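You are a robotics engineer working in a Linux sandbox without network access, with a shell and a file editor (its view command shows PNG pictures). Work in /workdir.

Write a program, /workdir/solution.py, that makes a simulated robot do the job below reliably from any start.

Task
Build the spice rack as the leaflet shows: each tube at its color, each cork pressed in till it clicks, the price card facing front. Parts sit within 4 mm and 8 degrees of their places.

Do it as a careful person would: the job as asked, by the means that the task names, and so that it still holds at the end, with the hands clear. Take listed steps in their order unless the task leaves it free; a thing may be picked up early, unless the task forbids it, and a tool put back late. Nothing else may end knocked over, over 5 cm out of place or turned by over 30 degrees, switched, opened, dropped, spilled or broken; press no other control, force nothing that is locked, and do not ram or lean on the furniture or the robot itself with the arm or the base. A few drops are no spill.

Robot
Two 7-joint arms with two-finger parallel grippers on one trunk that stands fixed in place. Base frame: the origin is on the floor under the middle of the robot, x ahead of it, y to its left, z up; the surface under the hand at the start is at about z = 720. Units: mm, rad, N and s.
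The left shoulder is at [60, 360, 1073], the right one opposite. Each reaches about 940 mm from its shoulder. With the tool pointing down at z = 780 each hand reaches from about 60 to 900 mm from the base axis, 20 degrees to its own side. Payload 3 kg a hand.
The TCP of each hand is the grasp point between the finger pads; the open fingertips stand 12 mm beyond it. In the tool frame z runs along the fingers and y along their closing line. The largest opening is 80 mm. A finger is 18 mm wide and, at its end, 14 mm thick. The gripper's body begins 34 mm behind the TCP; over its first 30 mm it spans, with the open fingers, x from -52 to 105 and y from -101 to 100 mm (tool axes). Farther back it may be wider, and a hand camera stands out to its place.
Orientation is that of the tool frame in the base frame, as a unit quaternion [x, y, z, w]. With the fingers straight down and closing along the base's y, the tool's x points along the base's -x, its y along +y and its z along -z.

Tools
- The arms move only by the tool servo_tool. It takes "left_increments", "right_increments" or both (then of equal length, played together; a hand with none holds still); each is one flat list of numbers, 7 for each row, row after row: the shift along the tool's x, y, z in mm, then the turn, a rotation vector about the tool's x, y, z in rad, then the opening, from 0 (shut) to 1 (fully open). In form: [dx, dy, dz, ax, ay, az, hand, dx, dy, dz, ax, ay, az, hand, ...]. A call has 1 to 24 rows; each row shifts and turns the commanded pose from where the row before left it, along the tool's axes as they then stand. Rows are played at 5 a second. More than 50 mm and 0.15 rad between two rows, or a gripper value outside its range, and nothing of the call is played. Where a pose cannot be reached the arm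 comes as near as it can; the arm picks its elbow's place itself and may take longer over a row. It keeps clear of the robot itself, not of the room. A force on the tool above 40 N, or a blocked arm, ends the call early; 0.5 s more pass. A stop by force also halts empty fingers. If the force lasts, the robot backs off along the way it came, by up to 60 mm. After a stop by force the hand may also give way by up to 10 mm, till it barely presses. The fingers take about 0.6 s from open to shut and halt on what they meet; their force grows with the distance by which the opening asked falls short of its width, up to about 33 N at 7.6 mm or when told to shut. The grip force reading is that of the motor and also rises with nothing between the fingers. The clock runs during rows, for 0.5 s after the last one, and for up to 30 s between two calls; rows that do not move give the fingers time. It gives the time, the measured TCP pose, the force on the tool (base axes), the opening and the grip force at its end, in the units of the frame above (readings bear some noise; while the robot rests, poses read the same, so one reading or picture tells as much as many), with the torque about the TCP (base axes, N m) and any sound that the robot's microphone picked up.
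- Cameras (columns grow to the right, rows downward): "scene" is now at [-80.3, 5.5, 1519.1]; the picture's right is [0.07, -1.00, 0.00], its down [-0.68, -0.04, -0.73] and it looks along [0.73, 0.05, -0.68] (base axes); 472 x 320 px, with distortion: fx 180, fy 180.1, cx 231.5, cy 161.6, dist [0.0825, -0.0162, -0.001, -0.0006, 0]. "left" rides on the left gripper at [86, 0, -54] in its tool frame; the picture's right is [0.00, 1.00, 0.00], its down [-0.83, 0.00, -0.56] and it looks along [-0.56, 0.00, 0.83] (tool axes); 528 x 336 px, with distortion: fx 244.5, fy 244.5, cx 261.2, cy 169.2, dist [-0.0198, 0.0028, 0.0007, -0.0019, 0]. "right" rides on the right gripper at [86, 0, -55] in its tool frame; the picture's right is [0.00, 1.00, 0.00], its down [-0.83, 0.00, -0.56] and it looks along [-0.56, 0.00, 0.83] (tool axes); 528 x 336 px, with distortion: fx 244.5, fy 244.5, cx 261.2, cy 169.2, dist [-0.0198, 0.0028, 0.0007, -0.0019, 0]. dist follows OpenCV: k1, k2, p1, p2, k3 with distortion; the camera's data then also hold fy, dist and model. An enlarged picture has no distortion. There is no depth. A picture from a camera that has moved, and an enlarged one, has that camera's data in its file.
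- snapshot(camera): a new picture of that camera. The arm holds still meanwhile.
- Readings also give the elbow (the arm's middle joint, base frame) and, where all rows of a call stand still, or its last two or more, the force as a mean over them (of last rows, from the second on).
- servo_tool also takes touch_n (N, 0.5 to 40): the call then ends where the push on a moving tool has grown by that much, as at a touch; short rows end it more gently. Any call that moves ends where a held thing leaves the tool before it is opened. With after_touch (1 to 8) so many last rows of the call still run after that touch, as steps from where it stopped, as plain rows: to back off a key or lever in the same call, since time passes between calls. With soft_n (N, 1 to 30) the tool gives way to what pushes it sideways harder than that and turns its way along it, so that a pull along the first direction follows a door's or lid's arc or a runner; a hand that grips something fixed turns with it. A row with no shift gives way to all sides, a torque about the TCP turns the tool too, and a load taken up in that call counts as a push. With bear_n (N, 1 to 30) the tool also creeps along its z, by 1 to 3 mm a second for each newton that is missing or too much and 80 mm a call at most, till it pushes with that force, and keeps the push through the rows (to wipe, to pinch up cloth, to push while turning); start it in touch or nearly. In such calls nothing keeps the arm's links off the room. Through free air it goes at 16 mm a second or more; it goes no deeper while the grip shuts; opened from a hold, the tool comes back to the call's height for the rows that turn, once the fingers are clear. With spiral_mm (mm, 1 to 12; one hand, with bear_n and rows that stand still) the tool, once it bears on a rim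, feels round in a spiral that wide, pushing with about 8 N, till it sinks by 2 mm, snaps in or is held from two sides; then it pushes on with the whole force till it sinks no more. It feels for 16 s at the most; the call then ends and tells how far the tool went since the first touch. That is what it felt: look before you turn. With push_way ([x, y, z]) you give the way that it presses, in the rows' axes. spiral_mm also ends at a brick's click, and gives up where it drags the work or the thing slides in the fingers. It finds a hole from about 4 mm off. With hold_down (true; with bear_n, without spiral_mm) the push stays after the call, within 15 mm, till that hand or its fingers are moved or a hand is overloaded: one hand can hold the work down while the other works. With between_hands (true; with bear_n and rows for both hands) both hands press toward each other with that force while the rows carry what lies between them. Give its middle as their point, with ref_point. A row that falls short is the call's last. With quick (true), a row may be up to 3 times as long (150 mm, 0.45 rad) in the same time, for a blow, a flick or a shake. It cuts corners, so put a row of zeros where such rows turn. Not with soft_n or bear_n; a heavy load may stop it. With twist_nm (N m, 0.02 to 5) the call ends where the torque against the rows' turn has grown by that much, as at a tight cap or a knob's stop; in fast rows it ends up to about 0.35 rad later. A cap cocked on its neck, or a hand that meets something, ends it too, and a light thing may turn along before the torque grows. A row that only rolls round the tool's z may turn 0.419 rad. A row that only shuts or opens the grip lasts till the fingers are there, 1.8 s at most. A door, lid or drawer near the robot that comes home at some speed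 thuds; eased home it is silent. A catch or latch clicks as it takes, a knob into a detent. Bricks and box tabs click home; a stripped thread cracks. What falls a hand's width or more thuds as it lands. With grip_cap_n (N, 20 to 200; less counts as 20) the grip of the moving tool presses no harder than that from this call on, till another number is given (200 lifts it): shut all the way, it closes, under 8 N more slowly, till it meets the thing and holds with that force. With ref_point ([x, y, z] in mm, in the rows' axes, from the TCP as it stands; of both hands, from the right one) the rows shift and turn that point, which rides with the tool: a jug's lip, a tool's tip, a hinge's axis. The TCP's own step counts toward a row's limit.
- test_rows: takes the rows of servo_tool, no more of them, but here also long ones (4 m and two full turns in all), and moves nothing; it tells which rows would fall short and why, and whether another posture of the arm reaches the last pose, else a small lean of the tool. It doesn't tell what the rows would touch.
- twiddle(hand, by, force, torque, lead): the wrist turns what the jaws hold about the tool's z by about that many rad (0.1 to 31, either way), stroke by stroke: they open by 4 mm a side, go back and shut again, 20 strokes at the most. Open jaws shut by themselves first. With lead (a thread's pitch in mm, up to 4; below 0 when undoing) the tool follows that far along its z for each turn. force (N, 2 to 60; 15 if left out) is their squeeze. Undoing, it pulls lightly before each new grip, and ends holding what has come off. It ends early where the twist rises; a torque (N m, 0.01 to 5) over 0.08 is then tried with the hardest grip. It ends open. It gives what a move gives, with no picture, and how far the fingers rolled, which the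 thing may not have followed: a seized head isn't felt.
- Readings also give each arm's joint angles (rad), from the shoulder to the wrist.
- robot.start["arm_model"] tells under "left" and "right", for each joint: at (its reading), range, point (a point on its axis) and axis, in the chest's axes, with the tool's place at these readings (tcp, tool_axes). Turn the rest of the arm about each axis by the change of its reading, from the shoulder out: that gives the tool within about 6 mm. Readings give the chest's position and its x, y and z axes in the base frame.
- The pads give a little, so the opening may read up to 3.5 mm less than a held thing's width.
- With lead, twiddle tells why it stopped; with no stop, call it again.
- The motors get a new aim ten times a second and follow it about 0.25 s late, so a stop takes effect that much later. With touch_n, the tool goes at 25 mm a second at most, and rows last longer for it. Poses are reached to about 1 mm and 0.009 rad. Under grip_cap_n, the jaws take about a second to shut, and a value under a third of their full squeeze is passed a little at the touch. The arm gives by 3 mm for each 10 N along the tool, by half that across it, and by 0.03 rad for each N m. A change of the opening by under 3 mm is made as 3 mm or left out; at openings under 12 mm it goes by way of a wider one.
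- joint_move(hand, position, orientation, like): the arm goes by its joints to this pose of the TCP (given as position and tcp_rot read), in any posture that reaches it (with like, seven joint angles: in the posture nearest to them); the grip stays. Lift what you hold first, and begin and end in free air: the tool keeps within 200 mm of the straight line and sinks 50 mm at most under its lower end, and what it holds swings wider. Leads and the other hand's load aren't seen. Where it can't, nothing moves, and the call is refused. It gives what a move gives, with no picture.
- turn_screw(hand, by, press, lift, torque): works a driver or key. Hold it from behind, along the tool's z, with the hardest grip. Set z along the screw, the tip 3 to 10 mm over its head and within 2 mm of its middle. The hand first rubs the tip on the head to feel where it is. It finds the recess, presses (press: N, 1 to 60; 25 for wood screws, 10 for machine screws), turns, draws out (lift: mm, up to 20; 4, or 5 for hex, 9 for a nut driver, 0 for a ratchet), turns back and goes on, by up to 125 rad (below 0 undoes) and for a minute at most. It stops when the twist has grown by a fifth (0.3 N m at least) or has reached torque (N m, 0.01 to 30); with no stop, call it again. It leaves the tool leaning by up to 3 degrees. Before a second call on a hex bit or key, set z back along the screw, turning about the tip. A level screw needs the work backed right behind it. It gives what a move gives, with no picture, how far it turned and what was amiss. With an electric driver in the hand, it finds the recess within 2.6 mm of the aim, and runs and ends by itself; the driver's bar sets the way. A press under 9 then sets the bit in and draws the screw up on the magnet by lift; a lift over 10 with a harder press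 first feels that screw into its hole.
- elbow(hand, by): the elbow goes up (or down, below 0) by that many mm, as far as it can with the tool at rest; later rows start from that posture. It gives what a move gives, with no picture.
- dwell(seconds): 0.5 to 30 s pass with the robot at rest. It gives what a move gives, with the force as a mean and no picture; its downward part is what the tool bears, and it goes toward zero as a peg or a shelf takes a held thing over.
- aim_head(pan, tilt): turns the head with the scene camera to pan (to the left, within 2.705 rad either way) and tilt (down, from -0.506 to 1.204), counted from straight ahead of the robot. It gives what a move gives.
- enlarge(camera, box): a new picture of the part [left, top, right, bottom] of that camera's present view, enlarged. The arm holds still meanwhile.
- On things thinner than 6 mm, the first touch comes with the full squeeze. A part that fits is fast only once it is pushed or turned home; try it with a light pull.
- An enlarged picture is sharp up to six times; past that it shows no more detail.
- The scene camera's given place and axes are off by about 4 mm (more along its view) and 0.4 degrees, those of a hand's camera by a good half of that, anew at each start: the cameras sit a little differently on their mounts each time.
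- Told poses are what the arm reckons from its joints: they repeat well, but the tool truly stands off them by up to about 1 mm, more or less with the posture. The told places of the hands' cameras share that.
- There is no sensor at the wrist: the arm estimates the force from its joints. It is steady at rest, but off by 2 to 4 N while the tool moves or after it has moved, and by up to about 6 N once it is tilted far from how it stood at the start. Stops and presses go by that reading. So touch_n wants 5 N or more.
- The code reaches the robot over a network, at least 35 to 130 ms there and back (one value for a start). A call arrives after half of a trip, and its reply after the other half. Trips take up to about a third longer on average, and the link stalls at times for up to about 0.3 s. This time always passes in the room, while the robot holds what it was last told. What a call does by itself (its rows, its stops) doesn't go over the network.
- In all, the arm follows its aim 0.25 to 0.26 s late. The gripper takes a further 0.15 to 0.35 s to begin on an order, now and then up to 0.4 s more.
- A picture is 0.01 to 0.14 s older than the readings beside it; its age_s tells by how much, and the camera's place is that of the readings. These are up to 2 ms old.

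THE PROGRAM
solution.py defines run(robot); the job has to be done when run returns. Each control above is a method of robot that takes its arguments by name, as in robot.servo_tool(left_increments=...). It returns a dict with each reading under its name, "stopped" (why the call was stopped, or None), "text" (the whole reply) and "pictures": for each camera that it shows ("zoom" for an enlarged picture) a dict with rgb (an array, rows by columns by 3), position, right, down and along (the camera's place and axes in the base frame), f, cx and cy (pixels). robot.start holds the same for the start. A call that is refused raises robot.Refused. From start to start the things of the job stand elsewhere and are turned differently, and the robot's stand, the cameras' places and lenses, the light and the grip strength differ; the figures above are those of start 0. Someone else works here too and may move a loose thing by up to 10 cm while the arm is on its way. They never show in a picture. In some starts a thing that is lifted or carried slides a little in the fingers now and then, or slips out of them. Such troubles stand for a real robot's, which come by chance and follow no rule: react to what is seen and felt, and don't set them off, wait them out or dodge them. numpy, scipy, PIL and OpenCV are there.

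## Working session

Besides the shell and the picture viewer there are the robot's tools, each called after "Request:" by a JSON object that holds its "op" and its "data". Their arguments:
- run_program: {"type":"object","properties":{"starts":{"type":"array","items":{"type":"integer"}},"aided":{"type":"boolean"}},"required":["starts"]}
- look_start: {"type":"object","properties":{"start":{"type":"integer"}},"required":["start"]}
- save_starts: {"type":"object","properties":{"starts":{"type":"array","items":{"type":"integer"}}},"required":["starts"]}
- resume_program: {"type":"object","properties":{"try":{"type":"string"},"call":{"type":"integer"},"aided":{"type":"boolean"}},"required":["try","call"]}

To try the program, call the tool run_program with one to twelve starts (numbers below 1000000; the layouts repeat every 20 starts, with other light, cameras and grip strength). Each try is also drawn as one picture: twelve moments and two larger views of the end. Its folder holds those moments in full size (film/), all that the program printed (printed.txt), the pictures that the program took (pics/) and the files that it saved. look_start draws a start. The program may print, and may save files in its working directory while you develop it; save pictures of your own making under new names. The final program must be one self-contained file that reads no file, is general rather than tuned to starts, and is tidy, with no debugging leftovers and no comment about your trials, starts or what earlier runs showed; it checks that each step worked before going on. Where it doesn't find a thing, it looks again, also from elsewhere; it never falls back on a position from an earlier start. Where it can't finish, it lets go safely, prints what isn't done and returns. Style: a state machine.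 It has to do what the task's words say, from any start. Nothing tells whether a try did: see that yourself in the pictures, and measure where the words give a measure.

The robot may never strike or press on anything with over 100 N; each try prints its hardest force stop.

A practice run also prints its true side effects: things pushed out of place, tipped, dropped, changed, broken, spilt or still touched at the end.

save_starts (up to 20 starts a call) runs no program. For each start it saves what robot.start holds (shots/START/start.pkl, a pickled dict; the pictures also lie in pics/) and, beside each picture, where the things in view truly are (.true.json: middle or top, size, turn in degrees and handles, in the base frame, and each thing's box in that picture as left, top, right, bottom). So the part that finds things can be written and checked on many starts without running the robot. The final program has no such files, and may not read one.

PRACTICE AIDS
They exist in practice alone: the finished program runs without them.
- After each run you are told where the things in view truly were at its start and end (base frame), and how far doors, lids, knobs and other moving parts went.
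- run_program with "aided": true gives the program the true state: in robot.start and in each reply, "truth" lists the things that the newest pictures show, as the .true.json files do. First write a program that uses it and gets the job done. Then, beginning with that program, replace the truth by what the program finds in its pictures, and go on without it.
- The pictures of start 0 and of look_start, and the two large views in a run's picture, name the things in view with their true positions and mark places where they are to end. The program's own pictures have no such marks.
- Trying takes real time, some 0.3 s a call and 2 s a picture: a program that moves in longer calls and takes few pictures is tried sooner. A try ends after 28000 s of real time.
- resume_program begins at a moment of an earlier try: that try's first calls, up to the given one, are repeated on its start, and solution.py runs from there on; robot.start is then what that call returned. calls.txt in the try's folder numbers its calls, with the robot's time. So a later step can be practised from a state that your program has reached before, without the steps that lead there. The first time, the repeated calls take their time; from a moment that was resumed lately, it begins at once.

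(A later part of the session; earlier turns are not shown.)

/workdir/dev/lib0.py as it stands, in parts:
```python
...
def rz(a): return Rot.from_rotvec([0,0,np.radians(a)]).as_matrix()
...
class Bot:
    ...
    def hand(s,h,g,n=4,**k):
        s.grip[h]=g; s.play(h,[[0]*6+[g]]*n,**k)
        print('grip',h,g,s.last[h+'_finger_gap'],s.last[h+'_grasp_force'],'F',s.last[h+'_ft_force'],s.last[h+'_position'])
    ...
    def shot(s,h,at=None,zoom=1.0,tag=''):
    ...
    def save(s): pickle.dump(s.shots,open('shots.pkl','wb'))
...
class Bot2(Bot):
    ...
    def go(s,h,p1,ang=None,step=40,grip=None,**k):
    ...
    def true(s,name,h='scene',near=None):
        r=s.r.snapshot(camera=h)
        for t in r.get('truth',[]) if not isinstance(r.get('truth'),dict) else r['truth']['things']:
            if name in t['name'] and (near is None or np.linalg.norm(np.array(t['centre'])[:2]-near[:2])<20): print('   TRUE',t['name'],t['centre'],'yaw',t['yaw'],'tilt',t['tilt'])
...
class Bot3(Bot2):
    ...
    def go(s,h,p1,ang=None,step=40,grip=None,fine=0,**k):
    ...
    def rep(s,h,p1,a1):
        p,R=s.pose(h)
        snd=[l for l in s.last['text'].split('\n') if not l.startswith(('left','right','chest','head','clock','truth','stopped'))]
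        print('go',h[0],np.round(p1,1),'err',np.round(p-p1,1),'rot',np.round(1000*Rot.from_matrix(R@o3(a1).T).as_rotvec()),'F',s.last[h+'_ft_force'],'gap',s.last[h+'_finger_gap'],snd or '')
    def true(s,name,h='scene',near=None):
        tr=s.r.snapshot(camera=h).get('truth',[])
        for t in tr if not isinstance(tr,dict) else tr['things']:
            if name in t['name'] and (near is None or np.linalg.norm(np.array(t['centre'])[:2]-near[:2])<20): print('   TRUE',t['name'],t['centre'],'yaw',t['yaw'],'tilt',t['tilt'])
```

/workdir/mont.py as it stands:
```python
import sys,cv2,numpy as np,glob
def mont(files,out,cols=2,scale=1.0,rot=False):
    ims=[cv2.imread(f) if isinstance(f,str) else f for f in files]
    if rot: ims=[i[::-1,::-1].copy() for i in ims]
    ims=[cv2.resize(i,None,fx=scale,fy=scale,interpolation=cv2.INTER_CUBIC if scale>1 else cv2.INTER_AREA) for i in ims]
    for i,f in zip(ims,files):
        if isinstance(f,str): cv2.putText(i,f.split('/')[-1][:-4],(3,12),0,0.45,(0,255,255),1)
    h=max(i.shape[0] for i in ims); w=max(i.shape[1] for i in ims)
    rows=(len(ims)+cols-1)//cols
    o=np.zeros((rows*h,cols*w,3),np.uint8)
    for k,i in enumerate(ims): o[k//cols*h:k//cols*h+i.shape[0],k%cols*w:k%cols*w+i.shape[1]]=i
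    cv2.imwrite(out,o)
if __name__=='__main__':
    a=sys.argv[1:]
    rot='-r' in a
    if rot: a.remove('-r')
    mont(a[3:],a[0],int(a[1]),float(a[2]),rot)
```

Request:
{"op": "run_program", "data": {"starts": [0], "aided": true}}

```text
start 0: the program ran to its end; ended at 251 s after 195 calls; force stops 0; side effects: none; picture: runs/007_start0/film.png
truly, at the start (base frame, mm): dark rack end middle [672.0, 305.0, 767.0], turned -90.0 degrees; dark rack end middle [672.0, 375.0, 767.0], turned -90.0 degrees; holed rack rail middle [677.0, 70.0, 745.0], turned -90.0 degrees; yellow turmeric tube middle [857.0, 393.0, 779.0], turned -90.0 degrees; red paprika tube middle [767.0, 341.0, 779.0], turned -90.0 degrees; green matcha tube middle [857.0, 289.0, 779.0], turned -90.0 degrees; cream garlic tube middle [767.0, 445.0, 779.0], turned -90.0 degrees; brown cacao tube middle [767.0, 289.0, 779.0], turned -90.0 degrees; pink rock salt tube middle [857.0, 341.0, 779.0], turned -90.0 degrees; black nigella tube middle [767.0, 393.0, 779.0], turned -90.0 degrees; purple beet tube middle [857.0, 445.0, 779.0], turned -90.0 degrees; spice price card middle [667.0, -175.0, 754.0], turned -90.0 degrees; cork stopper middle [747.0, -155.0, 744.0], turned 90.0 degrees; cork stopper middle [747.0, -207.0, 744.0], turned 90.0 degrees; cork stopper middle [747.0, -259.0, 744.0], turned 90.0 degrees; cork stopper middle [747.0, -311.0, 744.0], turned 90.0 degrees
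truly, at the end (base frame, mm): dark rack end middle [827.0, -82.0, 779.0], turned -89.0 degrees; dark rack end middle [823.0, 222.0, 772.0], turned -90.0 degrees; holed rack rail middle [827.0, 70.0, 808.0], turned -88.0 degrees; yellow turmeric tube middle [824.0, 189.0, 785.0], turned -134.0 degrees; red paprika tube middle [824.0, 155.0, 785.0], turned -132.0 degrees; green matcha tube middle [824.0, 121.0, 785.0], turned -133.0 degrees; cream garlic tube middle [824.0, 87.0, 785.0], turned -145.0 degrees; brown cacao tube middle [825.0, 53.0, 785.0], turned -133.0 degrees; pink rock salt tube middle [826.0, 19.0, 785.0], turned -136.0 degrees; black nigella tube middle [924.0, -31.0, 740.0], turned -130.0 degrees; purple beet tube middle [938.0, -50.0, 754.0], turned -66.0 degrees; spice price card middle [667.0, -175.0, 754.0], turned -90.0 degrees; cork stopper middle [747.0, -155.0, 744.0], turned 90.0 degrees; cork stopper middle [747.0, -207.0, 744.0], turned 90.0 degrees; cork stopper middle [747.0, -259.0, 744.0], turned 90.0 degrees; cork stopper middle [747.0, -311.0, 744.0], turned 90.0 degrees
hand): the force on the tool changed by as muc
go l [821.9  55.1 827. ] err [-0.8  0.9  6.9] rot [ 4. -2. -2.] F [3.8, -0.6, -1.6] gap 21.4 
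go l [821.9  55.1 830. ] err [-0.8  0.9  3.9] rot [ 4. -2. -2.] F [3.8, -0.6, -1.6] gap 21.4 
   TRUE brown cacao tube [823.0, 53.0, 788.0] yaw -135.0 tilt 1
grip left 0.38 30.4 0.0 F [3.7, -0.4, -1.2] [821.1, 56.0, 834.0]
   TRUE brown cacao tube [824.0, 54.0, 785.0] yaw -135.0 tilt 0
go l [854. 341. 863.] err [ 0.2 -0.7  2.2] rot [ 5. -2. -3.] F [2.7, 0.2, 0.1] gap 40.3 
grip left 0 21.4 32.9 F [2.8, -1.5, -0.3] [853.3, 341.0, 823.9]
[-0.143, 1.056, 0.812, 1.251, -0.709, 0.625, -3.245]
   TRUE pink rock salt tube [823.0, 18.0, 862.0] yaw -135.0 tilt 0
STOP stopped in row 20 (left hand): the force on the tool changed by as muc
go l [821.9  21.1 827. ] err [-0.6  0.2  7.2] rot [ 3. -1. -2.] F [2.4, -0.9, -0.3] gap 21.4 
go l [821.9  21.1 830. ] err [-0.6  0.2  4.2] rot [ 3. -1. -2.] F [2.4, -0.9, -0.3] gap 21.4 
   TRUE pink rock salt tube [824.0, 18.0, 789.0] yaw -135.0 tilt 0
grip left 0.38 30.4 0.0 F [1.9, -0.4, -1.3] [820.1, 21.1, 834.6]
   TRUE pink rock salt tube [825.0, 19.0, 785.0] yaw -136.0 tilt 1
grip left 0 21.4 33.0 F [2.7, -0.8, -1.3] [763.2, 393.5, 823.0]
[-0.065, 1.096, 0.806, 1.162, -0.731, 0.654, -3.213]
go l [821.9 -12.9 906. ] err [-1.7  0.6  4. ] rot [-3. -0.  3.] F [1.9, -0.7, 4.5] gap 21.4 
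   TRUE black nigella tube [823.0, -15.0, 866.0] yaw -135.0 tilt 0
STOP stopped in row 3 (left hand): the force on the tool changed by as much
go l [821.9 -12.9 827. ] err [-0.8  0.7 82.9] rot [-5. -4.  3.] F [2.8, -0.1, 0.4] gap 21.4 
go l [821.9 -12.9 830. ] err [-0.8  0.7 79.9] rot [-5. -4.  3.] F [2.8, -0.1, 0.4] gap 21.4 
   TRUE black nigella tube [823.0, -15.0, 866.0] yaw -135.0 tilt 1
grip left 0.38 30.4 0.1 F [2.4, -0.6, -0.7] [820.9, -12.0, 909.1]
grip left 0 21.4 33.1 F [3.2, -1.2, -1.4] [854.1, 444.7, 822.6]
[0.035, 1.15, 0.785, 1.031, -0.716, 0.695, -3.215]
go l [821.9 -46.9 906. ] err [-0.3  0.1  5.4] rot [-7. -1. -0.] F [2.0, 1.3, 8.1] gap 21.1 
   TRUE purple beet tube [823.0, -50.0, 867.0] yaw -145.0 tilt 0
STOP stopped in row 4 (left hand): the force on the tool changed by as much
go l [821.9 -46.9 827. ] err [ 0.   0.4 84.5] rot [-4.  2. -0.] F [2.1, -0.2, 0.5] gap 21.1 
go l [821.9 -46.9 830. ] err [ 0.   0.4 81.5] rot [-4.  2. -0.] F [2.1, -0.2, 0.5] gap 21.1 
   TRUE purple beet tube [823.0, -49.0, 867.0] yaw -145.0 tilt 0
grip left 0.38 31.0 0.0 F [2.2, 1.4, -1.5] [820.9, -46.6, 910.4]
```

```bash
cd /workdir; d=$(ls -d runs/* | tail -1); head -50 $d/printed.txt; python3 mont.py pics/m.png 4 .85 $(ls $d/pics/*zoom.png | sed -n '1,2p;5,13p;26,34p')
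```

```text
grip left 0 11.5 33.3 F [2.3, -0.4, -1.5] [659.7, 304.8, 793.9]
go l [812. -82. 817.] err [ 0.7 -0.9  4.8] rot [-1. -9. -3.] F [4.3, -0.7, 7.1] gap 10.9 
   TRUE dark rack end [826.0, -83.0, 780.0] yaw -89.0 tilt 14
STOP stopped in row 4 (left hand): the force on the tool changed by as much
go l [812. -82. 796.] err [ 0.8 -1.1 24.9] rot [-1. -6. -4.] F [2.4, -2.6, -0.5] gap 10.9 
go l [812. -82. 799.] err [ 0.8 -1.1 21.9] rot [-1. -6. -4.] F [2.4, -2.6, -0.5] gap 10.9 
   TRUE dark rack end [826.0, -83.0, 780.0] yaw -89.0 tilt 16
   TRUE dark rack end [826.0, -82.0, 779.0] yaw -89.0 tilt 19
grip left 0 11.2 33.2 F [1.5, -1.0, 0.6] [671.5, 376.6, 804.3]
go l [824. 222. 869.] err [-1.2  1.3  1.4] rot [-2.  0. -0.] F [2.5, -0.5, -1.1] gap 11.2 
   TRUE dark rack end [823.0, 222.0, 787.0] yaw -90.0 tilt 0
STOP stopped in row 7 (left hand): the force on the tool changed by as much
go l [824. 222. 806.] err [0.7 0.8 7. ] rot [ 0.  0. -0.] F [1.6, -0.1, -0.1] gap 11.2 
go l [824. 222. 809.] err [0.7 0.8 4. ] rot [ 0.  0. -0.] F [1.6, -0.1, -0.1] gap 11.2 
   TRUE dark rack end [825.0, 222.0, 772.0] yaw -90.0 tilt 0
   TRUE dark rack end [824.0, 222.0, 772.0] yaw -90.0 tilt 0
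[0.829, 0.77, -0.525, 1.726, 1.101, 0.852, 1.22]
grip left 0 51.5 33.5 F [1.4, 0.1, -0.8] [676.3, 70.1, 749.0]
   TRUE holed rack rail [676.0, 70.0, 775.0] yaw -90.0 tilt 0
   TRUE holed rack rail [823.0, 71.0, 816.0] yaw -90.0 tilt 0
STOP stopped in row 7 (left hand): the force on the tool changed by as much
go l [824.  70. 802.] err [-0.3  0.1 10.9] rot [-6. -3.  1.] F [1.2, 1.7, -0.7] gap 51.5 
go l [824.  70. 805.] err [-0.3  0.1  7.9] rot [-6. -3.  1.] F [1.2, 1.7, -0.7] gap 51.5 
   TRUE holed rack rail [824.0, 70.0, 809.0] yaw -90.0 tilt 3
   TRUE holed rack rail [825.0, 70.0, 808.0] yaw -89.0 tilt 3
[0.503, 1.178, -0.471, 0.852, 0.934, 1.178, 1.522]
grip left 0 21.4 32.9 F [2.7, -1.0, 0.2] [853.4, 392.5, 822.8]
[-0.464, 0.902, 0.817, 1.545, -0.504, 0.522, -3.536]
   TRUE yellow turmeric tube [824.0, 188.0, 862.0] yaw -135.0 tilt 1
go l [821.9 191.1 830. ] err [-0.8  0.3 -1.6] rot [ 1.  2. -0.] F [2.7, 0.9, 3.1] gap 21.4 
   TRUE yellow turmeric tube [824.0, 188.0, 785.0] yaw -135.0 tilt 1
grip left 0.38 30.4 0.0 F [2.6, -0.4, -0.9] [821.3, 191.3, 826.5]
   TRUE yellow turmeric tube [824.0, 189.0, 785.0] yaw -135.0 tilt 0
grip left 0 21.4 33.2 F [4.1, -1.0, -1.6] [762.8, 341.0, 823.3]
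[-0.463, 0.976, 0.899, 1.497, -0.674, 0.569, -3.405]
   TRUE red paprika tube [824.0, 153.0, 862.0] yaw -135.0 tilt 0
STOP stopped in row 20 (left hand): the force on the tool changed by as muc
go l [821.9 157.1 827. ] err [-1.5  0.6  7.5] rot [ 5. -4.  1.] F [3.1, -1.9, -0.9] gap 21.4 
go l [821.9 157.1 830. ] err [-1.5  0.6  4.5] rot [ 5. -4.  1.] F [3.1, -1.9, -0.9] gap 21.4 
   TRUE red paprika tube [824.0, 154.0, 791.0] yaw -135.0 tilt 1
grip left 0.38 30.4 0.1 F [2.2, -1.1, -1.9] [819.7, 157.7, 834.5]
   TRUE red paprika tube [824.0, 155.0, 785.0] yaw -133.0 tilt 0
grip left 0 21.4 32.9 F [3.6, -1.2, 1.1] [853.7, 288.5, 822.7]
[-0.384, 0.988, 0.874, 1.452, -0.684, 0.569, -3.362]
   TRUE green matcha tube [824.0, 121.0, 862.0] yaw -135.0 tilt 1
STOP stopped in row 20 (left hand): the force on the tool changed by as muc
go l [821.9 123.1 827. ] err [-0.7 -0.1  7.3] rot [ 5. -6. -1.] F [1.9, -0.1, -1.3] gap 21.4 
go l [821.9 123.1 830. ] err [-0.7 -0.1  4.3] rot [ 5. -6. -1.] F [1.9, -0.1, -1.3] gap 21.4 
   TRUE green matcha tube [824.0, 121.0, 791.0] yaw -135.0 tilt 1
grip left 0.38 30.4 0.1 F [1.7, 0.5, -0.7] [821.3, 123.2, 834.3]
```

View /workdir/pics/m.png

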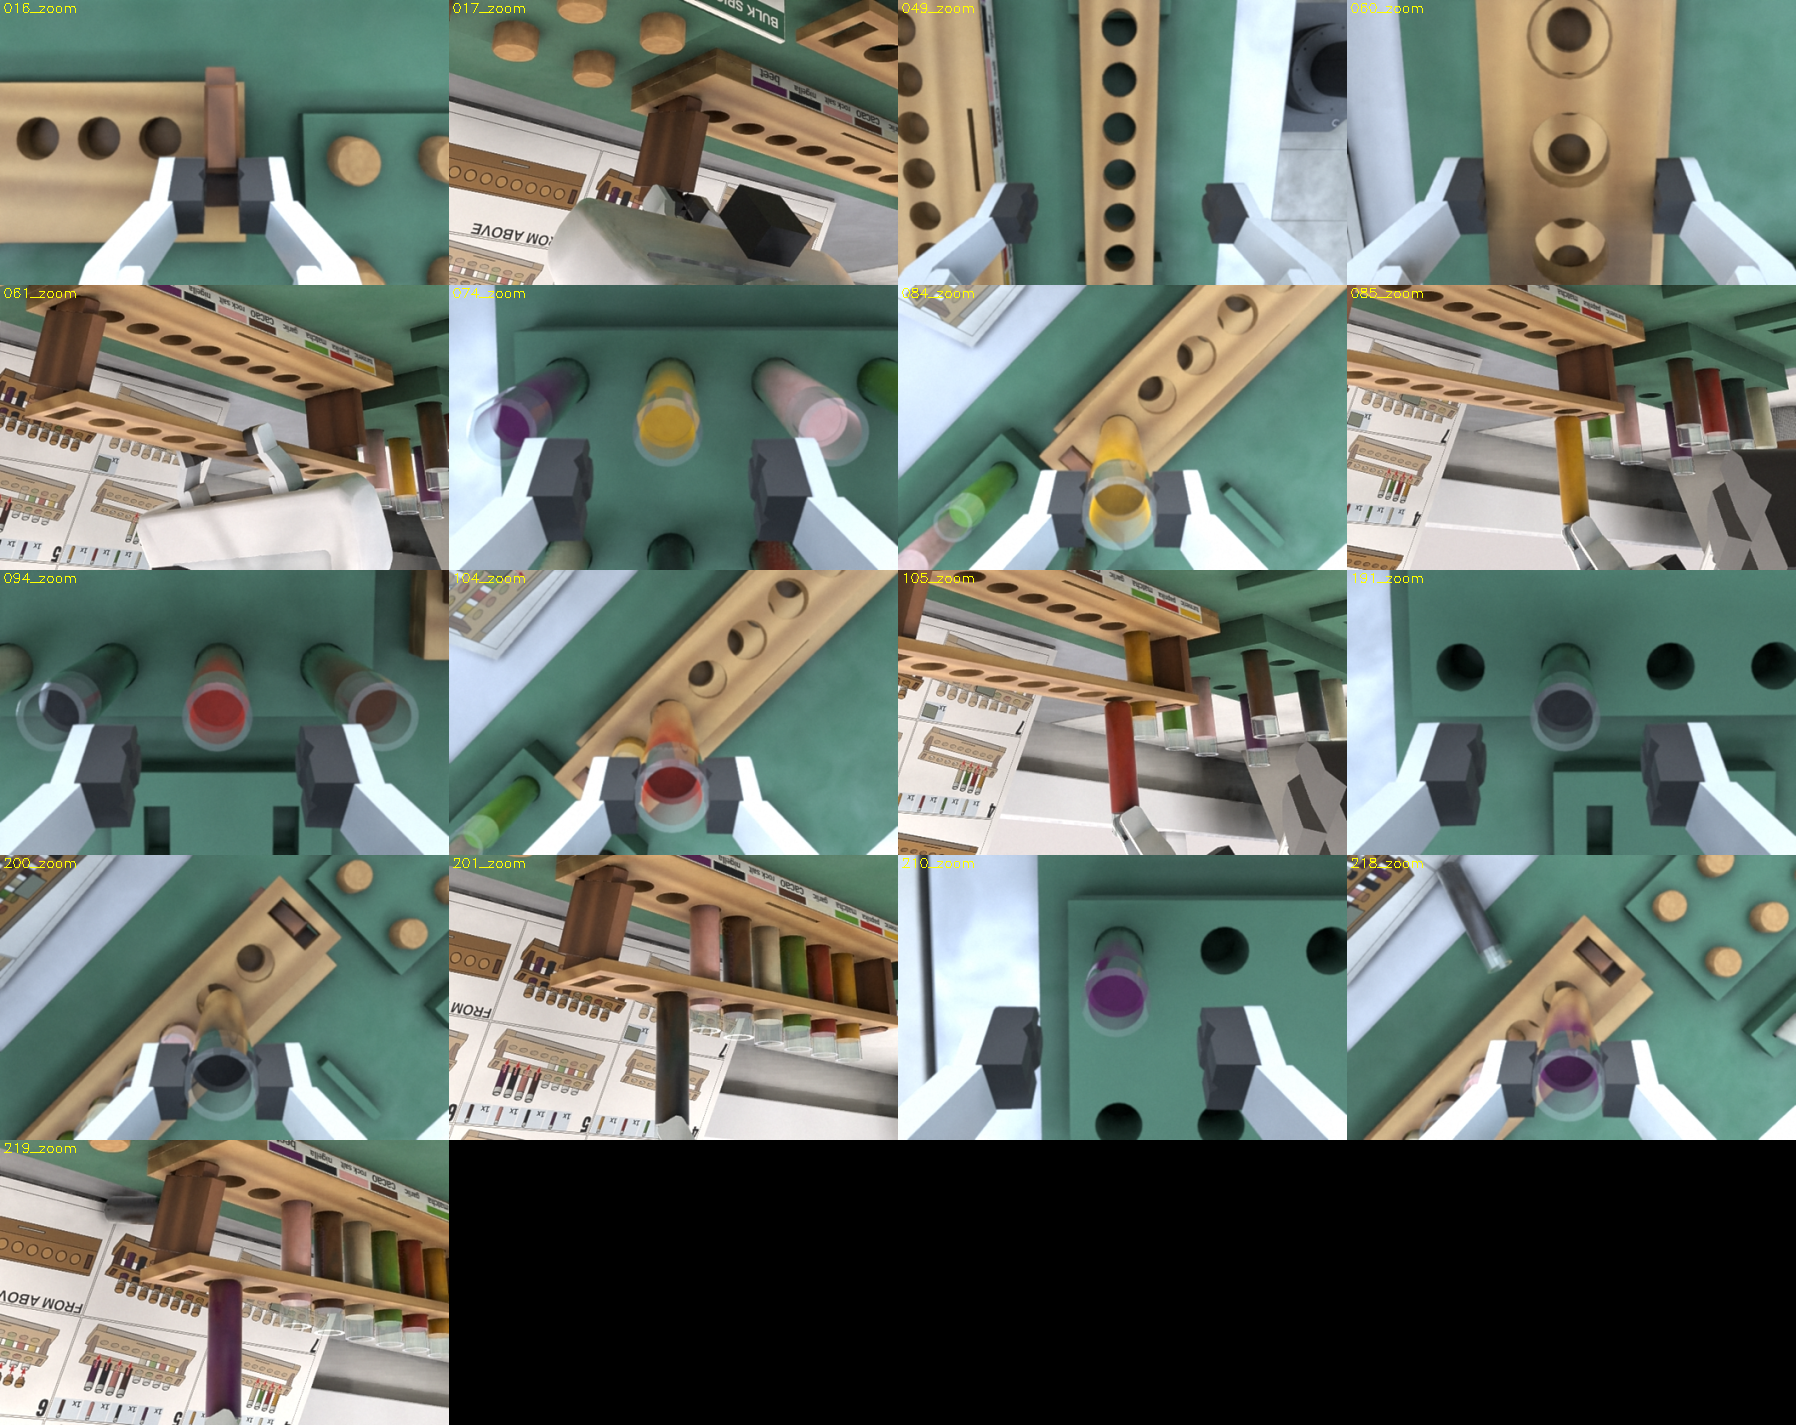

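```bash
cd /workdir; cat >> dev/lib0.py <<'E'
    def tr(s,name,near=None):
        for t in s.last.get('truth',[]):
            if name in t['name'] and (near is None or np.linalg.norm(np.array(t['centre'])-near)<60): print('   tr',t['name'],t['centre'],'yaw',t['yaw'],'tilt',t['tilt'],'tcp',s.last['left_position'],s.last['left_ft_force'],s.last['left_finger_gap'])
E
cat > dev/e6.py <<'E'
def run(robot):
    b=Bot3(robot); b.verbose=False
    R='right';L='left'; Z=np.array([0,0,1.])
    b.go(R,[620,20,850],(70,45,0))
    b.go(L,[640,305,930],(0,30,180),grip=.45)
    for src,pitch,g in ((305,40,[-12,0,27]),(375,40,[-5,0,22])):
        g=np.array(g,float); c=np.array([672,src,767.])
        b.go(L,c+g+[0,0,60],(0,pitch,180),grip=.45)
        b.go(L,c+g,step=15); b.shot(R,c+20*Z,5); b.hand(L,0,5); b.shot(R,c+20*Z,5); b.true('rack end',L,c)
        for k in (4,8,12,16,30,60):
            b.go(L,c+g+[0,0,k],step=4 if k<20 else 20); b.tr('rack end',c+k*Z)
        b.true('rack end',L,c); b.shot(R,c+80*Z,5)
        b.go(L,c+g+[0,-100,80]); b.go(L,c+g+[0,0,60]); b.true('rack end',L,c)
        b.go(L,c+g,step=4,touch_n=8); b.true('rack end',L,c); b.hand(L,.45,5); b.go(L,c+g+[0,0,80])
    b.save()
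E
cat dev/lib0.py dev/e6.py > solution.py
```

```text
(no output)
```

Request:
{"op": "run_program", "data": {"starts": [0,1], "aided": true}}

```text
start 0: the program ran to its end; ended at 48 s after 45 calls; force stops 0; side effects: none; picture: runs/008_start0/film.png
truly, at the start (base frame, mm): dark rack end middle [672.0, 305.0, 767.0], turned -90.0 degrees; dark rack end middle [672.0, 375.0, 767.0], turned -90.0 degrees; holed rack rail middle [677.0, 70.0, 745.0], turned -90.0 degrees; yellow turmeric tube middle [857.0, 393.0, 779.0], turned -90.0 degrees; red paprika tube middle [767.0, 341.0, 779.0], turned -90.0 degrees; green matcha tube middle [857.0, 289.0, 779.0], turned -90.0 degrees; cream garlic tube middle [767.0, 445.0, 779.0], turned -90.0 degrees; brown cacao tube middle [767.0, 289.0, 779.0], turned -90.0 degrees; pink rock salt tube middle [857.0, 341.0, 779.0], turned -90.0 degrees; black nigella tube middle [767.0, 393.0, 779.0], turned -90.0 degrees; purple beet tube middle [857.0, 445.0, 779.0], turned -90.0 degrees; spice price card middle [667.0, -175.0, 754.0], turned -90.0 degrees; cork stopper middle [747.0, -155.0, 744.0], turned 90.0 degrees; cork stopper middle [747.0, -207.0, 744.0], turned 90.0 degrees; cork stopper middle [747.0, -259.0, 744.0], turned 90.0 degrees; cork stopper middle [747.0, -311.0, 744.0], turned 90.0 degrees
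truly, at the end (base frame, mm): dark rack end middle [672.0, 305.0, 767.0], turned -90.0 degrees; dark rack end middle [672.0, 375.0, 767.0], turned -90.0 degrees; holed rack rail middle [677.0, 70.0, 745.0], turned -90.0 degrees; yellow turmeric tube middle [857.0, 393.0, 779.0], turned -90.0 degrees; red paprika tube middle [767.0, 341.0, 779.0], turned -90.0 degrees; green matcha tube middle [857.0, 289.0, 779.0], turned -90.0 degrees; cream garlic tube middle [767.0, 445.0, 779.0], turned -90.0 degrees; brown cacao tube middle [767.0, 289.0, 779.0], turned -90.0 degrees; pink rock salt tube middle [857.0, 341.0, 779.0], turned -90.0 degrees; black nigella tube middle [767.0, 393.0, 779.0], turned -90.0 degrees; purple beet tube middle [857.0, 445.0, 779.0], turned -90.0 degrees; green prep board middle [757.0, 70.0, 737.0], turned -90.0 degrees; spice rack base middle [812.0, 70.0, 738.0], turned -90.0 degrees; red pusher middle [692.0, 640.0, 763.0], turned -90.0 degrees; black wiper cage middle [712.0, 750.0, 750.0], turned -90.0 degrees; cone strainer middle [847.0, 740.0, 756.0], turned -90.0 degrees
grip left 0 11.8 32.9 F [3.0, -1.1, 0.0] [660.2, 305.1, 794.3]
   TRUE dark rack end [672.0, 305.0, 767.0] yaw -90.0 tilt 0
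   tr dark rack end [672.0, 305.0, 771.0] yaw -90.0 tilt 0 tcp [660.1, 305.3, 798.1] [2.4, -1.6, -2.2] 11.8
   tr dark rack end [672.0, 305.0, 775.0] yaw -90.0 tilt 0 tcp [660.1, 305.5, 802.3] [1.6, -1.3, -2.5] 11.8
   tr dark rack end [672.0, 305.0, 779.0] yaw -90.0 tilt 0 tcp [660.0, 305.3, 806.2] [2.2, 0.0, -1.9] 11.8
   tr dark rack end [672.0, 305.0, 783.0] yaw -90.0 tilt 0 tcp [660.1, 305.5, 810.2] [2.1, -1.2, -2.5] 11.8
   tr dark rack end [672.0, 305.0, 796.0] yaw -90.0 tilt 0 tcp [660.1, 305.7, 823.4] [3.3, -1.6, -1.7] 11.8
   tr dark rack end [671.0, 305.0, 826.0] yaw -90.0 tilt 0 tcp [659.7, 305.5, 853.7] [3.0, -1.1, -1.0] 11.8
   TRUE dark rack end [672.0, 305.0, 826.0] yaw -90.0 tilt 0
   TRUE dark rack end [671.0, 305.0, 827.0] yaw -90.0 tilt 0
   TRUE dark rack end [672.0, 305.0, 767.0] yaw -90.0 tilt 0
grip left 0.45 35.8 0.0 F [3.7, -1.5, -0.5] [660.3, 305.4, 793.5]
grip left 0 11.8 33.2 F [2.9, -1.1, 0.2] [667.4, 375.6, 788.5]
   TRUE dark rack end [672.0, 375.0, 767.0] yaw -90.0 tilt 0
   tr dark rack end [672.0, 375.0, 770.0] yaw -90.0 tilt 0 tcp [667.2, 375.7, 792.0] [3.7, 0.2, -1.7] 11.8
   tr dark rack end [672.0, 375.0, 775.0] yaw -90.0 tilt 0 tcp [667.3, 375.7, 796.7] [4.3, -1.6, -3.2] 11.8
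   tr dark rack end [672.0, 375.0, 779.0] yaw -90.0 tilt 0 tcp [667.0, 375.8, 801.0] [3.8, -0.7, -2.9] 11.8
   tr dark rack end [672.0, 374.0, 783.0] yaw -90.0 tilt 0 tcp [667.2, 374.8, 804.7] [3.2, -1.1, -2.2] 11.8
   tr dark rack end [672.0, 374.0, 797.0] yaw -90.0 tilt 0 tcp [667.3, 375.1, 818.4] [2.3, -0.8, -1.6] 11.8
   tr dark rack end [672.0, 375.0, 827.0] yaw -90.0 tilt 0 tcp [667.2, 375.3, 848.6] [3.1, -2.3, -2.8] 11.8
   TRUE dark rack end [672.0, 375.0, 827.0] yaw -90.0 tilt 0
   TRUE dark rack end [671.0, 375.0, 827.0] yaw -90.0 tilt 0
   TRUE dark rack end [672.0, 375.0, 767.0] yaw -90.0 tilt 0
grip left 0.45 35.8 0.2 F [3.1, -1.2, -1.6] [667.1, 375.4, 788.3]

start 1: the program ran to its end; ended at 48 s after 45 calls; force stops 0; side effects: none; picture: runs/008_start1/film.png
truly, at the start (base frame, mm): dark rack end middle [672.0, 305.0, 767.0], turned -90.0 degrees; dark rack end middle [672.0, 375.0, 767.0], turned -90.0 degrees; holed rack rail middle [677.0, 70.0, 745.0], turned -90.0 degrees; yellow turmeric tube middle [857.0, 393.0, 779.0], turned -90.0 degrees; red paprika tube middle [767.0, 341.0, 779.0], turned -90.0 degrees; green matcha tube middle [857.0, 289.0, 779.0], turned -90.0 degrees; cream garlic tube middle [767.0, 445.0, 779.0], turned -90.0 degrees; brown cacao tube middle [767.0, 289.0, 779.0], turned -90.0 degrees; pink rock salt tube middle [857.0, 341.0, 779.0], turned -90.0 degrees; black nigella tube middle [767.0, 393.0, 779.0], turned -90.0 degrees; purple beet tube middle [857.0, 445.0, 779.0], turned -90.0 degrees; spice price card middle [667.0, -175.0, 754.0], turned -90.0 degrees; cork stopper middle [747.0, -155.0, 744.0], turned 90.0 degrees; cork stopper middle [747.0, -207.0, 744.0], turned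 90.0 degrees; cork stopper middle [747.0, -259.0, 744.0], turned 90.0 degrees; cork stopper middle [747.0, -311.0, 744.0], turned 90.0 degrees
truly, at the end (base frame, mm): dark rack end middle [672.0, 304.0, 767.0], turned -90.0 degrees; dark rack end middle [672.0, 374.0, 767.0], turned -90.0 degrees; holed rack rail middle [677.0, 70.0, 745.0], turned -90.0 degrees; yellow turmeric tube middle [857.0, 393.0, 779.0], turned -90.0 degrees; red paprika tube middle [767.0, 341.0, 779.0], turned -90.0 degrees; green matcha tube middle [857.0, 289.0, 779.0], turned -90.0 degrees; cream garlic tube middle [767.0, 445.0, 779.0], turned -90.0 degrees; brown cacao tube middle [767.0, 289.0, 779.0], turned -90.0 degrees; pink rock salt tube middle [857.0, 341.0, 779.0], turned -90.0 degrees; black nigella tube middle [767.0, 393.0, 779.0], turned -90.0 degrees; purple beet tube middle [857.0, 445.0, 779.0], turned -90.0 degrees; spice price card middle [667.0, -175.0, 754.0], turned -90.0 degrees; green prep board middle [757.0, 70.0, 737.0], turned -90.0 degrees; spice rack base middle [812.0, 70.0, 738.0], turned -90.0 degrees; red pusher middle [692.0, 640.0, 763.0], turned -90.0 degrees; black wiper cage middle [712.0, 750.0, 750.0], turned -90.0 degrees
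grip left 0 11.7 35.4 F [-1.4, 0.6, 1.0] [660.0, 305.5, 794.0]
   TRUE dark rack end [672.0, 305.0, 767.0] yaw -90.0 tilt 1
   tr dark rack end [672.0, 305.0, 771.0] yaw -90.0 tilt 1 tcp [660.0, 305.7, 798.5] [-1.5, 0.2, 0.1] 11.7
   tr dark rack end [672.0, 305.0, 775.0] yaw -90.0 tilt 1 tcp [659.8, 305.6, 801.8] [-2.2, -0.1, 0.0] 11.7
   tr dark rack end [672.0, 305.0, 779.0] yaw -90.0 tilt 1 tcp [659.6, 305.6, 806.0] [-1.7, 0.4, 0.3] 11.7
   tr dark rack end [672.0, 305.0, 783.0] yaw -90.0 tilt 1 tcp [659.8, 305.6, 810.4] [-2.4, -0.1, 0.0] 11.7
   tr dark rack end [672.0, 305.0, 797.0] yaw -90.0 tilt 1 tcp [659.9, 305.4, 824.0] [-1.2, 0.8, -0.2] 11.7
   tr dark rack end [672.0, 305.0, 827.0] yaw -90.0 tilt 1 tcp [660.3, 305.5, 854.4] [-1.9, -0.3, -0.4] 11.7
   TRUE dark rack end [672.0, 305.0, 827.0] yaw -90.0 tilt 1
   TRUE dark rack end [672.0, 304.0, 827.0] yaw -90.0 tilt 0
   TRUE dark rack end [672.0, 305.0, 767.0] yaw -90.0 tilt 0
grip left 0.45 35.5 0.1 F [-1.9, 0.1, -0.1] [660.1, 305.3, 793.5]
grip left 0 11.7 34.8 F [-1.4, 0.3, 1.9] [667.2, 375.1, 788.9]
   TRUE dark rack end [672.0, 375.0, 767.0] yaw -90.0 tilt 0
   tr dark rack end [672.0, 375.0, 770.0] yaw -90.0 tilt 0 tcp [667.2, 375.2, 792.1] [-0.9, -0.7, 0.9] 11.7
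   tr dark rack end [672.0, 375.0, 775.0] yaw -90.0 tilt 0 tcp [667.1, 375.4, 796.9] [-2.0, -0.4, 0.7] 11.7
   tr dark rack end [672.0, 375.0, 779.0] yaw -90.0 tilt 0 tcp [666.8, 375.3, 800.6] [-1.9, 0.4, 0.0] 11.7
   tr dark rack end [672.0, 375.0, 783.0] yaw -90.0 tilt 0 tcp [667.2, 375.4, 805.1] [-1.1, 1.3, -0.9] 11.7
   tr dark rack end [672.0, 375.0, 797.0] yaw -90.0 tilt 0 tcp [667.0, 375.5, 818.4] [-1.9, 0.8, 0.4] 11.7
   tr dark rack end [672.0, 375.0, 827.0] yaw -90.0 tilt 0 tcp [666.8, 375.4, 848.6] [-2.3, 0.2, -0.5] 11.7
   TRUE dark rack end [672.0, 375.0, 827.0] yaw -90.0 tilt 0
   TRUE dark rack end [672.0, 375.0, 827.0] yaw -90.0 tilt 0
   TRUE dark rack end [672.0, 375.0, 767.0] yaw -90.0 tilt 0
grip left 0.45 35.9 0.0 F [-1.6, -0.8, -0.3] [667.6, 375.1, 788.0]
```

```bash
cd /workdir; d=$(ls -d runs/*start0 | tail -1); python3 mont.py pics/m.png 3 .85 $d/pics/*zoom.png -r
```

```text
(no output)
```

View /workdir/pics/m.png

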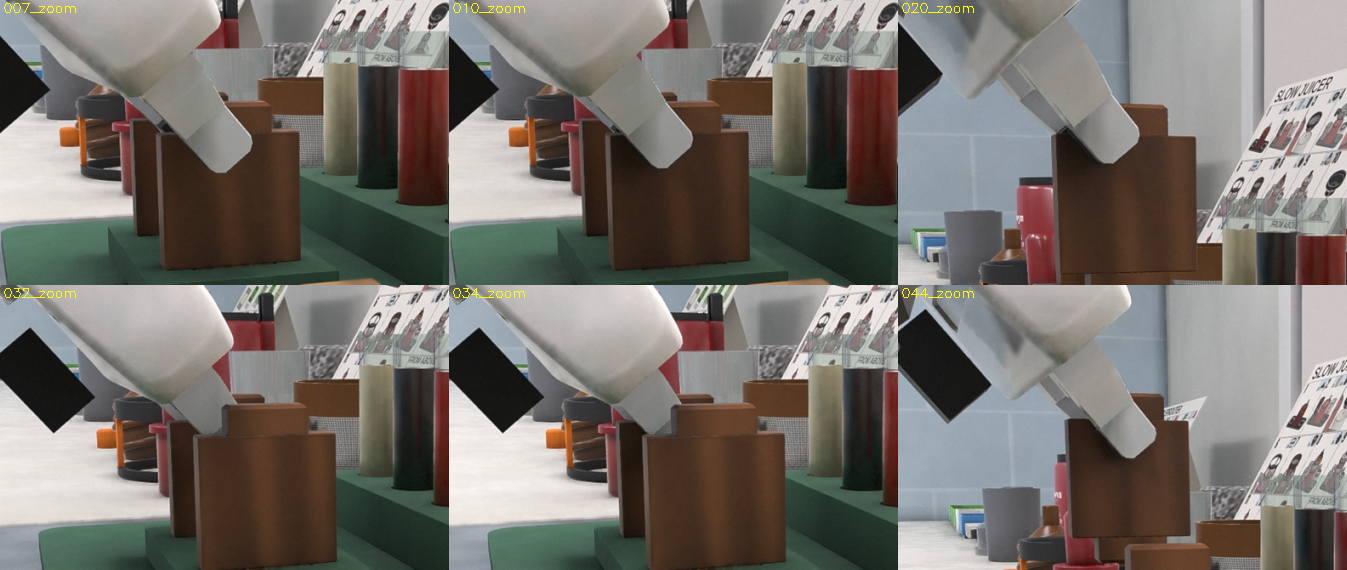

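```bash
cd /workdir; ls runs/007_start0/pics | grep -n zoom.png | tail -8 | tr '\n' ' '; sed -n '180,200p' runs/007_start0/calls.txt | tr '\n' ';'; wc -l runs/007_start0/calls.txt
cat > dev/e7.py <<'E'
def run(robot):
    b=Bot3(robot); b.verbose=False
    R='right';L='left'; Z=np.array([0,0,1.])
    b.ang[L]=np.array([-45,30,180.]); b.ang[R]=np.array([45,30,0.]); b.grip[L]=.38
    print(b.last['left_position'])
    b.go(L,[700,250,980],(-45,30,180)); b.go(L,[600,250,950],(-45,30,0))
    b.go(R,[700,-250,920],(20,35,-180),grip=.55)
    for k,(x,y,ty) in enumerate([(747,-207,87),(747,-259,53),(812,-155,19)]):
        c=np.array([x,y,744.]); g=np.array([-4,0,14.]); d=np.array([824,ty,837.])
        b.go(R,c+rz(15)@g+50*Z,(15,35,-180),grip=.55); b.shot(R,c,2)
        b.go(R,c+rz(15)@g,step=15); b.hand(R,0,5); b.go(R,c+rz(15)@g+20*Z,step=8); b.tr('cork',c)
        b.go(R,c+g+130*Z); g=rz(45)@g
        b.go(R,d+g+40*Z,(45,35,-180)); print(b.last['right_joint angles'])
        off=np.array([[0,0,0],[1.5,0,0],[0,2.5,0]][k])
        b.go(R,d+g+18*Z+off,step=10); b.shot(R,d,2.5); b.shot(L,d+10*Z,6); b.tr('cork',d);b.tr('tube',d-45*Z)
        b.go(R,d+g-3*Z+off,step=2,touch_n=6); b.rep(R,d+g,b.ang[R]); b.tr('cork',d); b.shot(L,d+10*Z,6)
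        for j in range(5):
            b.go(R,b.cmd[R][0]-3*Z,step=1.5); b.rep(R,d+g,b.ang[R]); b.tr('cork',d)
            if b.last['right_ft_force'][2]>25: break
        b.shot(L,d+10*Z,6)
        b.hand(R,.4,5); b.go(R,d+g+60*Z,step=20); b.tr('cork',d); b.shot(L,d+10*Z,6)
        b.go(R,[760,-150,900],(20,35,-180))
    c=np.array([667,-175,754.]); d=np.array([782,70,760.]); g=np.array([-3,0,16.])
    b.go(R,c+g+70*Z,(0,35,-180),grip=1); b.shot(R,c,1.5); print(b.last['right_joint angles'])
    b.go(R,c+g,step=15); b.hand(R,0,7,grip_cap_n=20); b.go(R,c+g+30*Z,step=8); b.shot(R,c,1.5); b.shot(L,c+30*Z,6); b.tr('card')
    b.go(R,c+g+60*Z); b.go(R,[700,70,830]); b.go(R,d+g+30*Z); b.go(R,d+g+18*Z,step=6); b.shot(R,d,1.5); b.shot(L,d,4); b.tr('card')
    b.go(R,d+g-8*Z,step=2,touch_n=6); b.rep(R,d+g,b.ang[R]); b.tr('card'); b.shot(L,d,4)
    b.hand(R,1,5); b.go(R,d+g+[-60,0,60],step=20); b.tr('card'); b.shot(L,d,3)
    b.save()
E
cat dev/lib0.py dev/e7.py > solution.py
```

```text
106:181_zoom.png 108:182_zoom.png 114:191_zoom.png 118:200_zoom.png 120:201_zoom.png 126:210_zoom.png 130:218_zoom.png 132:219_zoom.png 180 235.8 s servo_tool;181 235.9 s enlarge;182 237.1 s servo_tool;183 239.1 s servo_tool;184 240.7 s servo_tool;185 241.6 s servo_tool;186 245.0 s servo_tool;187 246.2 s servo_tool;188 246.2 s snapshot;189 246.3 s enlarge;190 246.4 s enlarge;191 247.7 s servo_tool;192 247.8 s snapshot;193 249.6 s servo_tool;194 250.6 s servo_tool;195 250.7 s snapshot;195 runs/007_start0/calls.txt
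```

Request:
{"op": "resume_program", "data": {"try": "runs/007_start0", "call": 161, "aided": true}}

```text
start 0: the program ran to its end; ended at 322 s after 88 calls; force stops 0; side effects: none; picture: runs/009_start0/film.png
truly, at the start (base frame, mm): dark rack end middle [672.0, 305.0, 767.0], turned -90.0 degrees; dark rack end middle [672.0, 375.0, 767.0], turned -90.0 degrees; holed rack rail middle [677.0, 70.0, 745.0], turned -90.0 degrees; yellow turmeric tube middle [857.0, 393.0, 779.0], turned -90.0 degrees; red paprika tube middle [767.0, 341.0, 779.0], turned -90.0 degrees; green matcha tube middle [857.0, 289.0, 779.0], turned -90.0 degrees; cream garlic tube middle [767.0, 445.0, 779.0], turned -90.0 degrees; brown cacao tube middle [767.0, 289.0, 779.0], turned -90.0 degrees; pink rock salt tube middle [857.0, 341.0, 779.0], turned -90.0 degrees; black nigella tube middle [767.0, 393.0, 779.0], turned -90.0 degrees; purple beet tube middle [857.0, 445.0, 779.0], turned -90.0 degrees; spice price card middle [667.0, -175.0, 754.0], turned -90.0 degrees; cork stopper middle [747.0, -155.0, 744.0], turned 90.0 degrees; cork stopper middle [747.0, -207.0, 744.0], turned 90.0 degrees; cork stopper middle [747.0, -259.0, 744.0], turned 90.0 degrees; cork stopper middle [747.0, -311.0, 744.0], turned 90.0 degrees
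truly, at the end (base frame, mm): dark rack end middle [827.0, -82.0, 779.0], turned -89.0 degrees; dark rack end middle [824.0, 222.0, 772.0], turned -90.0 degrees; holed rack rail middle [826.0, 70.0, 808.0], turned -89.0 degrees; yellow turmeric tube middle [824.0, 189.0, 785.0], turned -134.0 degrees; red paprika tube middle [824.0, 155.0, 785.0], turned -132.0 degrees; green matcha tube middle [824.0, 121.0, 785.0], turned -133.0 degrees; cream garlic tube middle [825.0, 86.0, 785.0], turned -141.0 degrees; brown cacao tube middle [825.0, 54.0, 785.0], turned -132.0 degrees; pink rock salt tube middle [825.0, 19.0, 785.0], turned -134.0 degrees; black nigella tube middle [767.0, 393.0, 779.0], turned -90.0 degrees; spice price card middle [782.0, 71.0, 760.0], turned -90.0 degrees; cork stopper middle [747.0, -155.0, 744.0], turned 90.0 degrees; cork stopper middle [825.0, 86.0, 837.0], turned 121.0 degrees; cork stopper middle [825.0, 53.0, 838.0], turned 121.0 degrees; cork stopper middle [747.0, -311.0, 744.0], turned 90.0 degrees; cork stopper middle [828.0, 17.0, 842.0], turned 120.0 degrees
 [2.1, 0.5, -0.8] 30.4
   tr cork stopper [824.0, 23.0, 847.0] yaw 120.0 tilt 1 tcp [600.5, 249.2, 949.2] [2.1, 0.5, -0.8] 30.4
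go r [820.9  17.7 852.5] err [-0.1  0.3  8.6] rot [ 11. -11.  -5.] F [-1.5, -0.4, 11.2] gap 23.0 
go r [821.2  16.2 851. ] err [-0.4  1.8 10.1] rot [ 11. -11.  -5.] F [-1.5, -0.4, 11.2] gap 23.0 
   tr cork stopper [825.0, 53.0, 838.0] yaw 121.0 tilt 0 tcp [600.4, 249.2, 949.2] [2.2, 0.5, -0.7] 30.4
   tr cork stopper [824.0, 23.0, 847.0] yaw 121.0 tilt 1 tcp [600.4, 249.2, 949.2] [2.2, 0.5, -0.7] 30.4
go r [820.9  17.7 849.5] err [ 0.3  0.3 11.3] rot [ 12. -14.  -5.] F [-2.0, -0.6, 15.0] gap 23.0 
go r [821.2  16.2 851. ] err [0.  1.8 9.8] rot [ 12. -14.  -5.] F [-2.0, -0.6, 15.0] gap 23.0 
   tr cork stopper [825.0, 53.0, 838.0] yaw 121.0 tilt 0 tcp [600.3, 249.2, 949.3] [2.2, 0.4, -0.7] 30.4
   tr cork stopper [824.0, 23.0, 847.0] yaw 121.0 tilt 1 tcp [600.3, 249.2, 949.3] [2.2, 0.4, -0.7] 30.4
go r [820.9  17.7 846.5] err [ 0.2  0.4 13.1] rot [ 14. -15.  -4.] F [-1.7, -0.7, 16.7] gap 23.0 
go r [821.2  16.2 851. ] err [-0.1  1.9  8.6] rot [ 14. -15.  -4.] F [-1.7, -0.7, 16.7] gap 23.0 
   tr cork stopper [825.0, 53.0, 838.0] yaw 121.0 tilt 0 tcp [600.3, 249.2, 949.3] [2.1, 0.4, -0.7] 30.4
   tr cork stopper [825.0, 23.0, 847.0] yaw 121.0 tilt 2 tcp [600.3, 249.2, 949.3] [2.1, 0.4, -0.7] 30.4
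grip right 0.4 32.0 0.1 F [-0.6, -1.0, -1.1] [821.3, 17.8, 860.0]
   tr cork stopper [825.0, 53.0, 838.0] yaw 121.0 tilt 0 tcp [600.8, 249.1, 948.9] [2.0, -0.2, -1.5] 30.4
   tr cork stopper [828.0, 17.0, 842.0] yaw 121.0 tilt 31 tcp [600.8, 249.1, 948.9] [2.0, -0.2, -1.5] 30.4
[0.796, 0.62, -0.506, 2.236, -0.157, -0.218, -2.524]
grip right 0 59.5 20.1 F [-0.4, -2.1, -0.5] [662.5, -175.1, 770.0]
   tr spice price card [667.0, -174.0, 784.0] yaw -90.0 tilt 1 tcp [600.7, 249.2, 948.9] [1.2, -0.4, -1.5] 30.4
   tr spice price card [783.0, 71.0, 778.0] yaw -90.0 tilt 1 tcp [600.7, 249.2, 948.9] [1.8, 0.1, -2.2] 30.4
STOP stopped in row 7 (right hand): the force on the tool changed by as muc
go r [779.  70. 768.] err [-1.1  0.1 18.2] rot [2. 2. 1.] F [-1.4, -0.7, -2.2] gap 59.5 
go r [779.  70. 776.] err [-1.1  0.1 10.2] rot [2. 2. 1.] F [-1.4, -0.7, -2.2] gap 59.5 
   tr spice price card [782.0, 71.0, 771.0] yaw -90.0 tilt 1 tcp [600.6, 249.2, 949.0] [2.3, 0.3, -1.5] 30.4
grip right 1 79.4 0.1 F [-1.3, -0.4, -2.2] [777.9, 70.1, 786.1]
   tr spice price card [782.0, 71.0, 760.0] yaw -90.0 tilt 0 tcp [600.5, 249.2, 949.0] [2.3, -0.5, -1.1] 30.4
```

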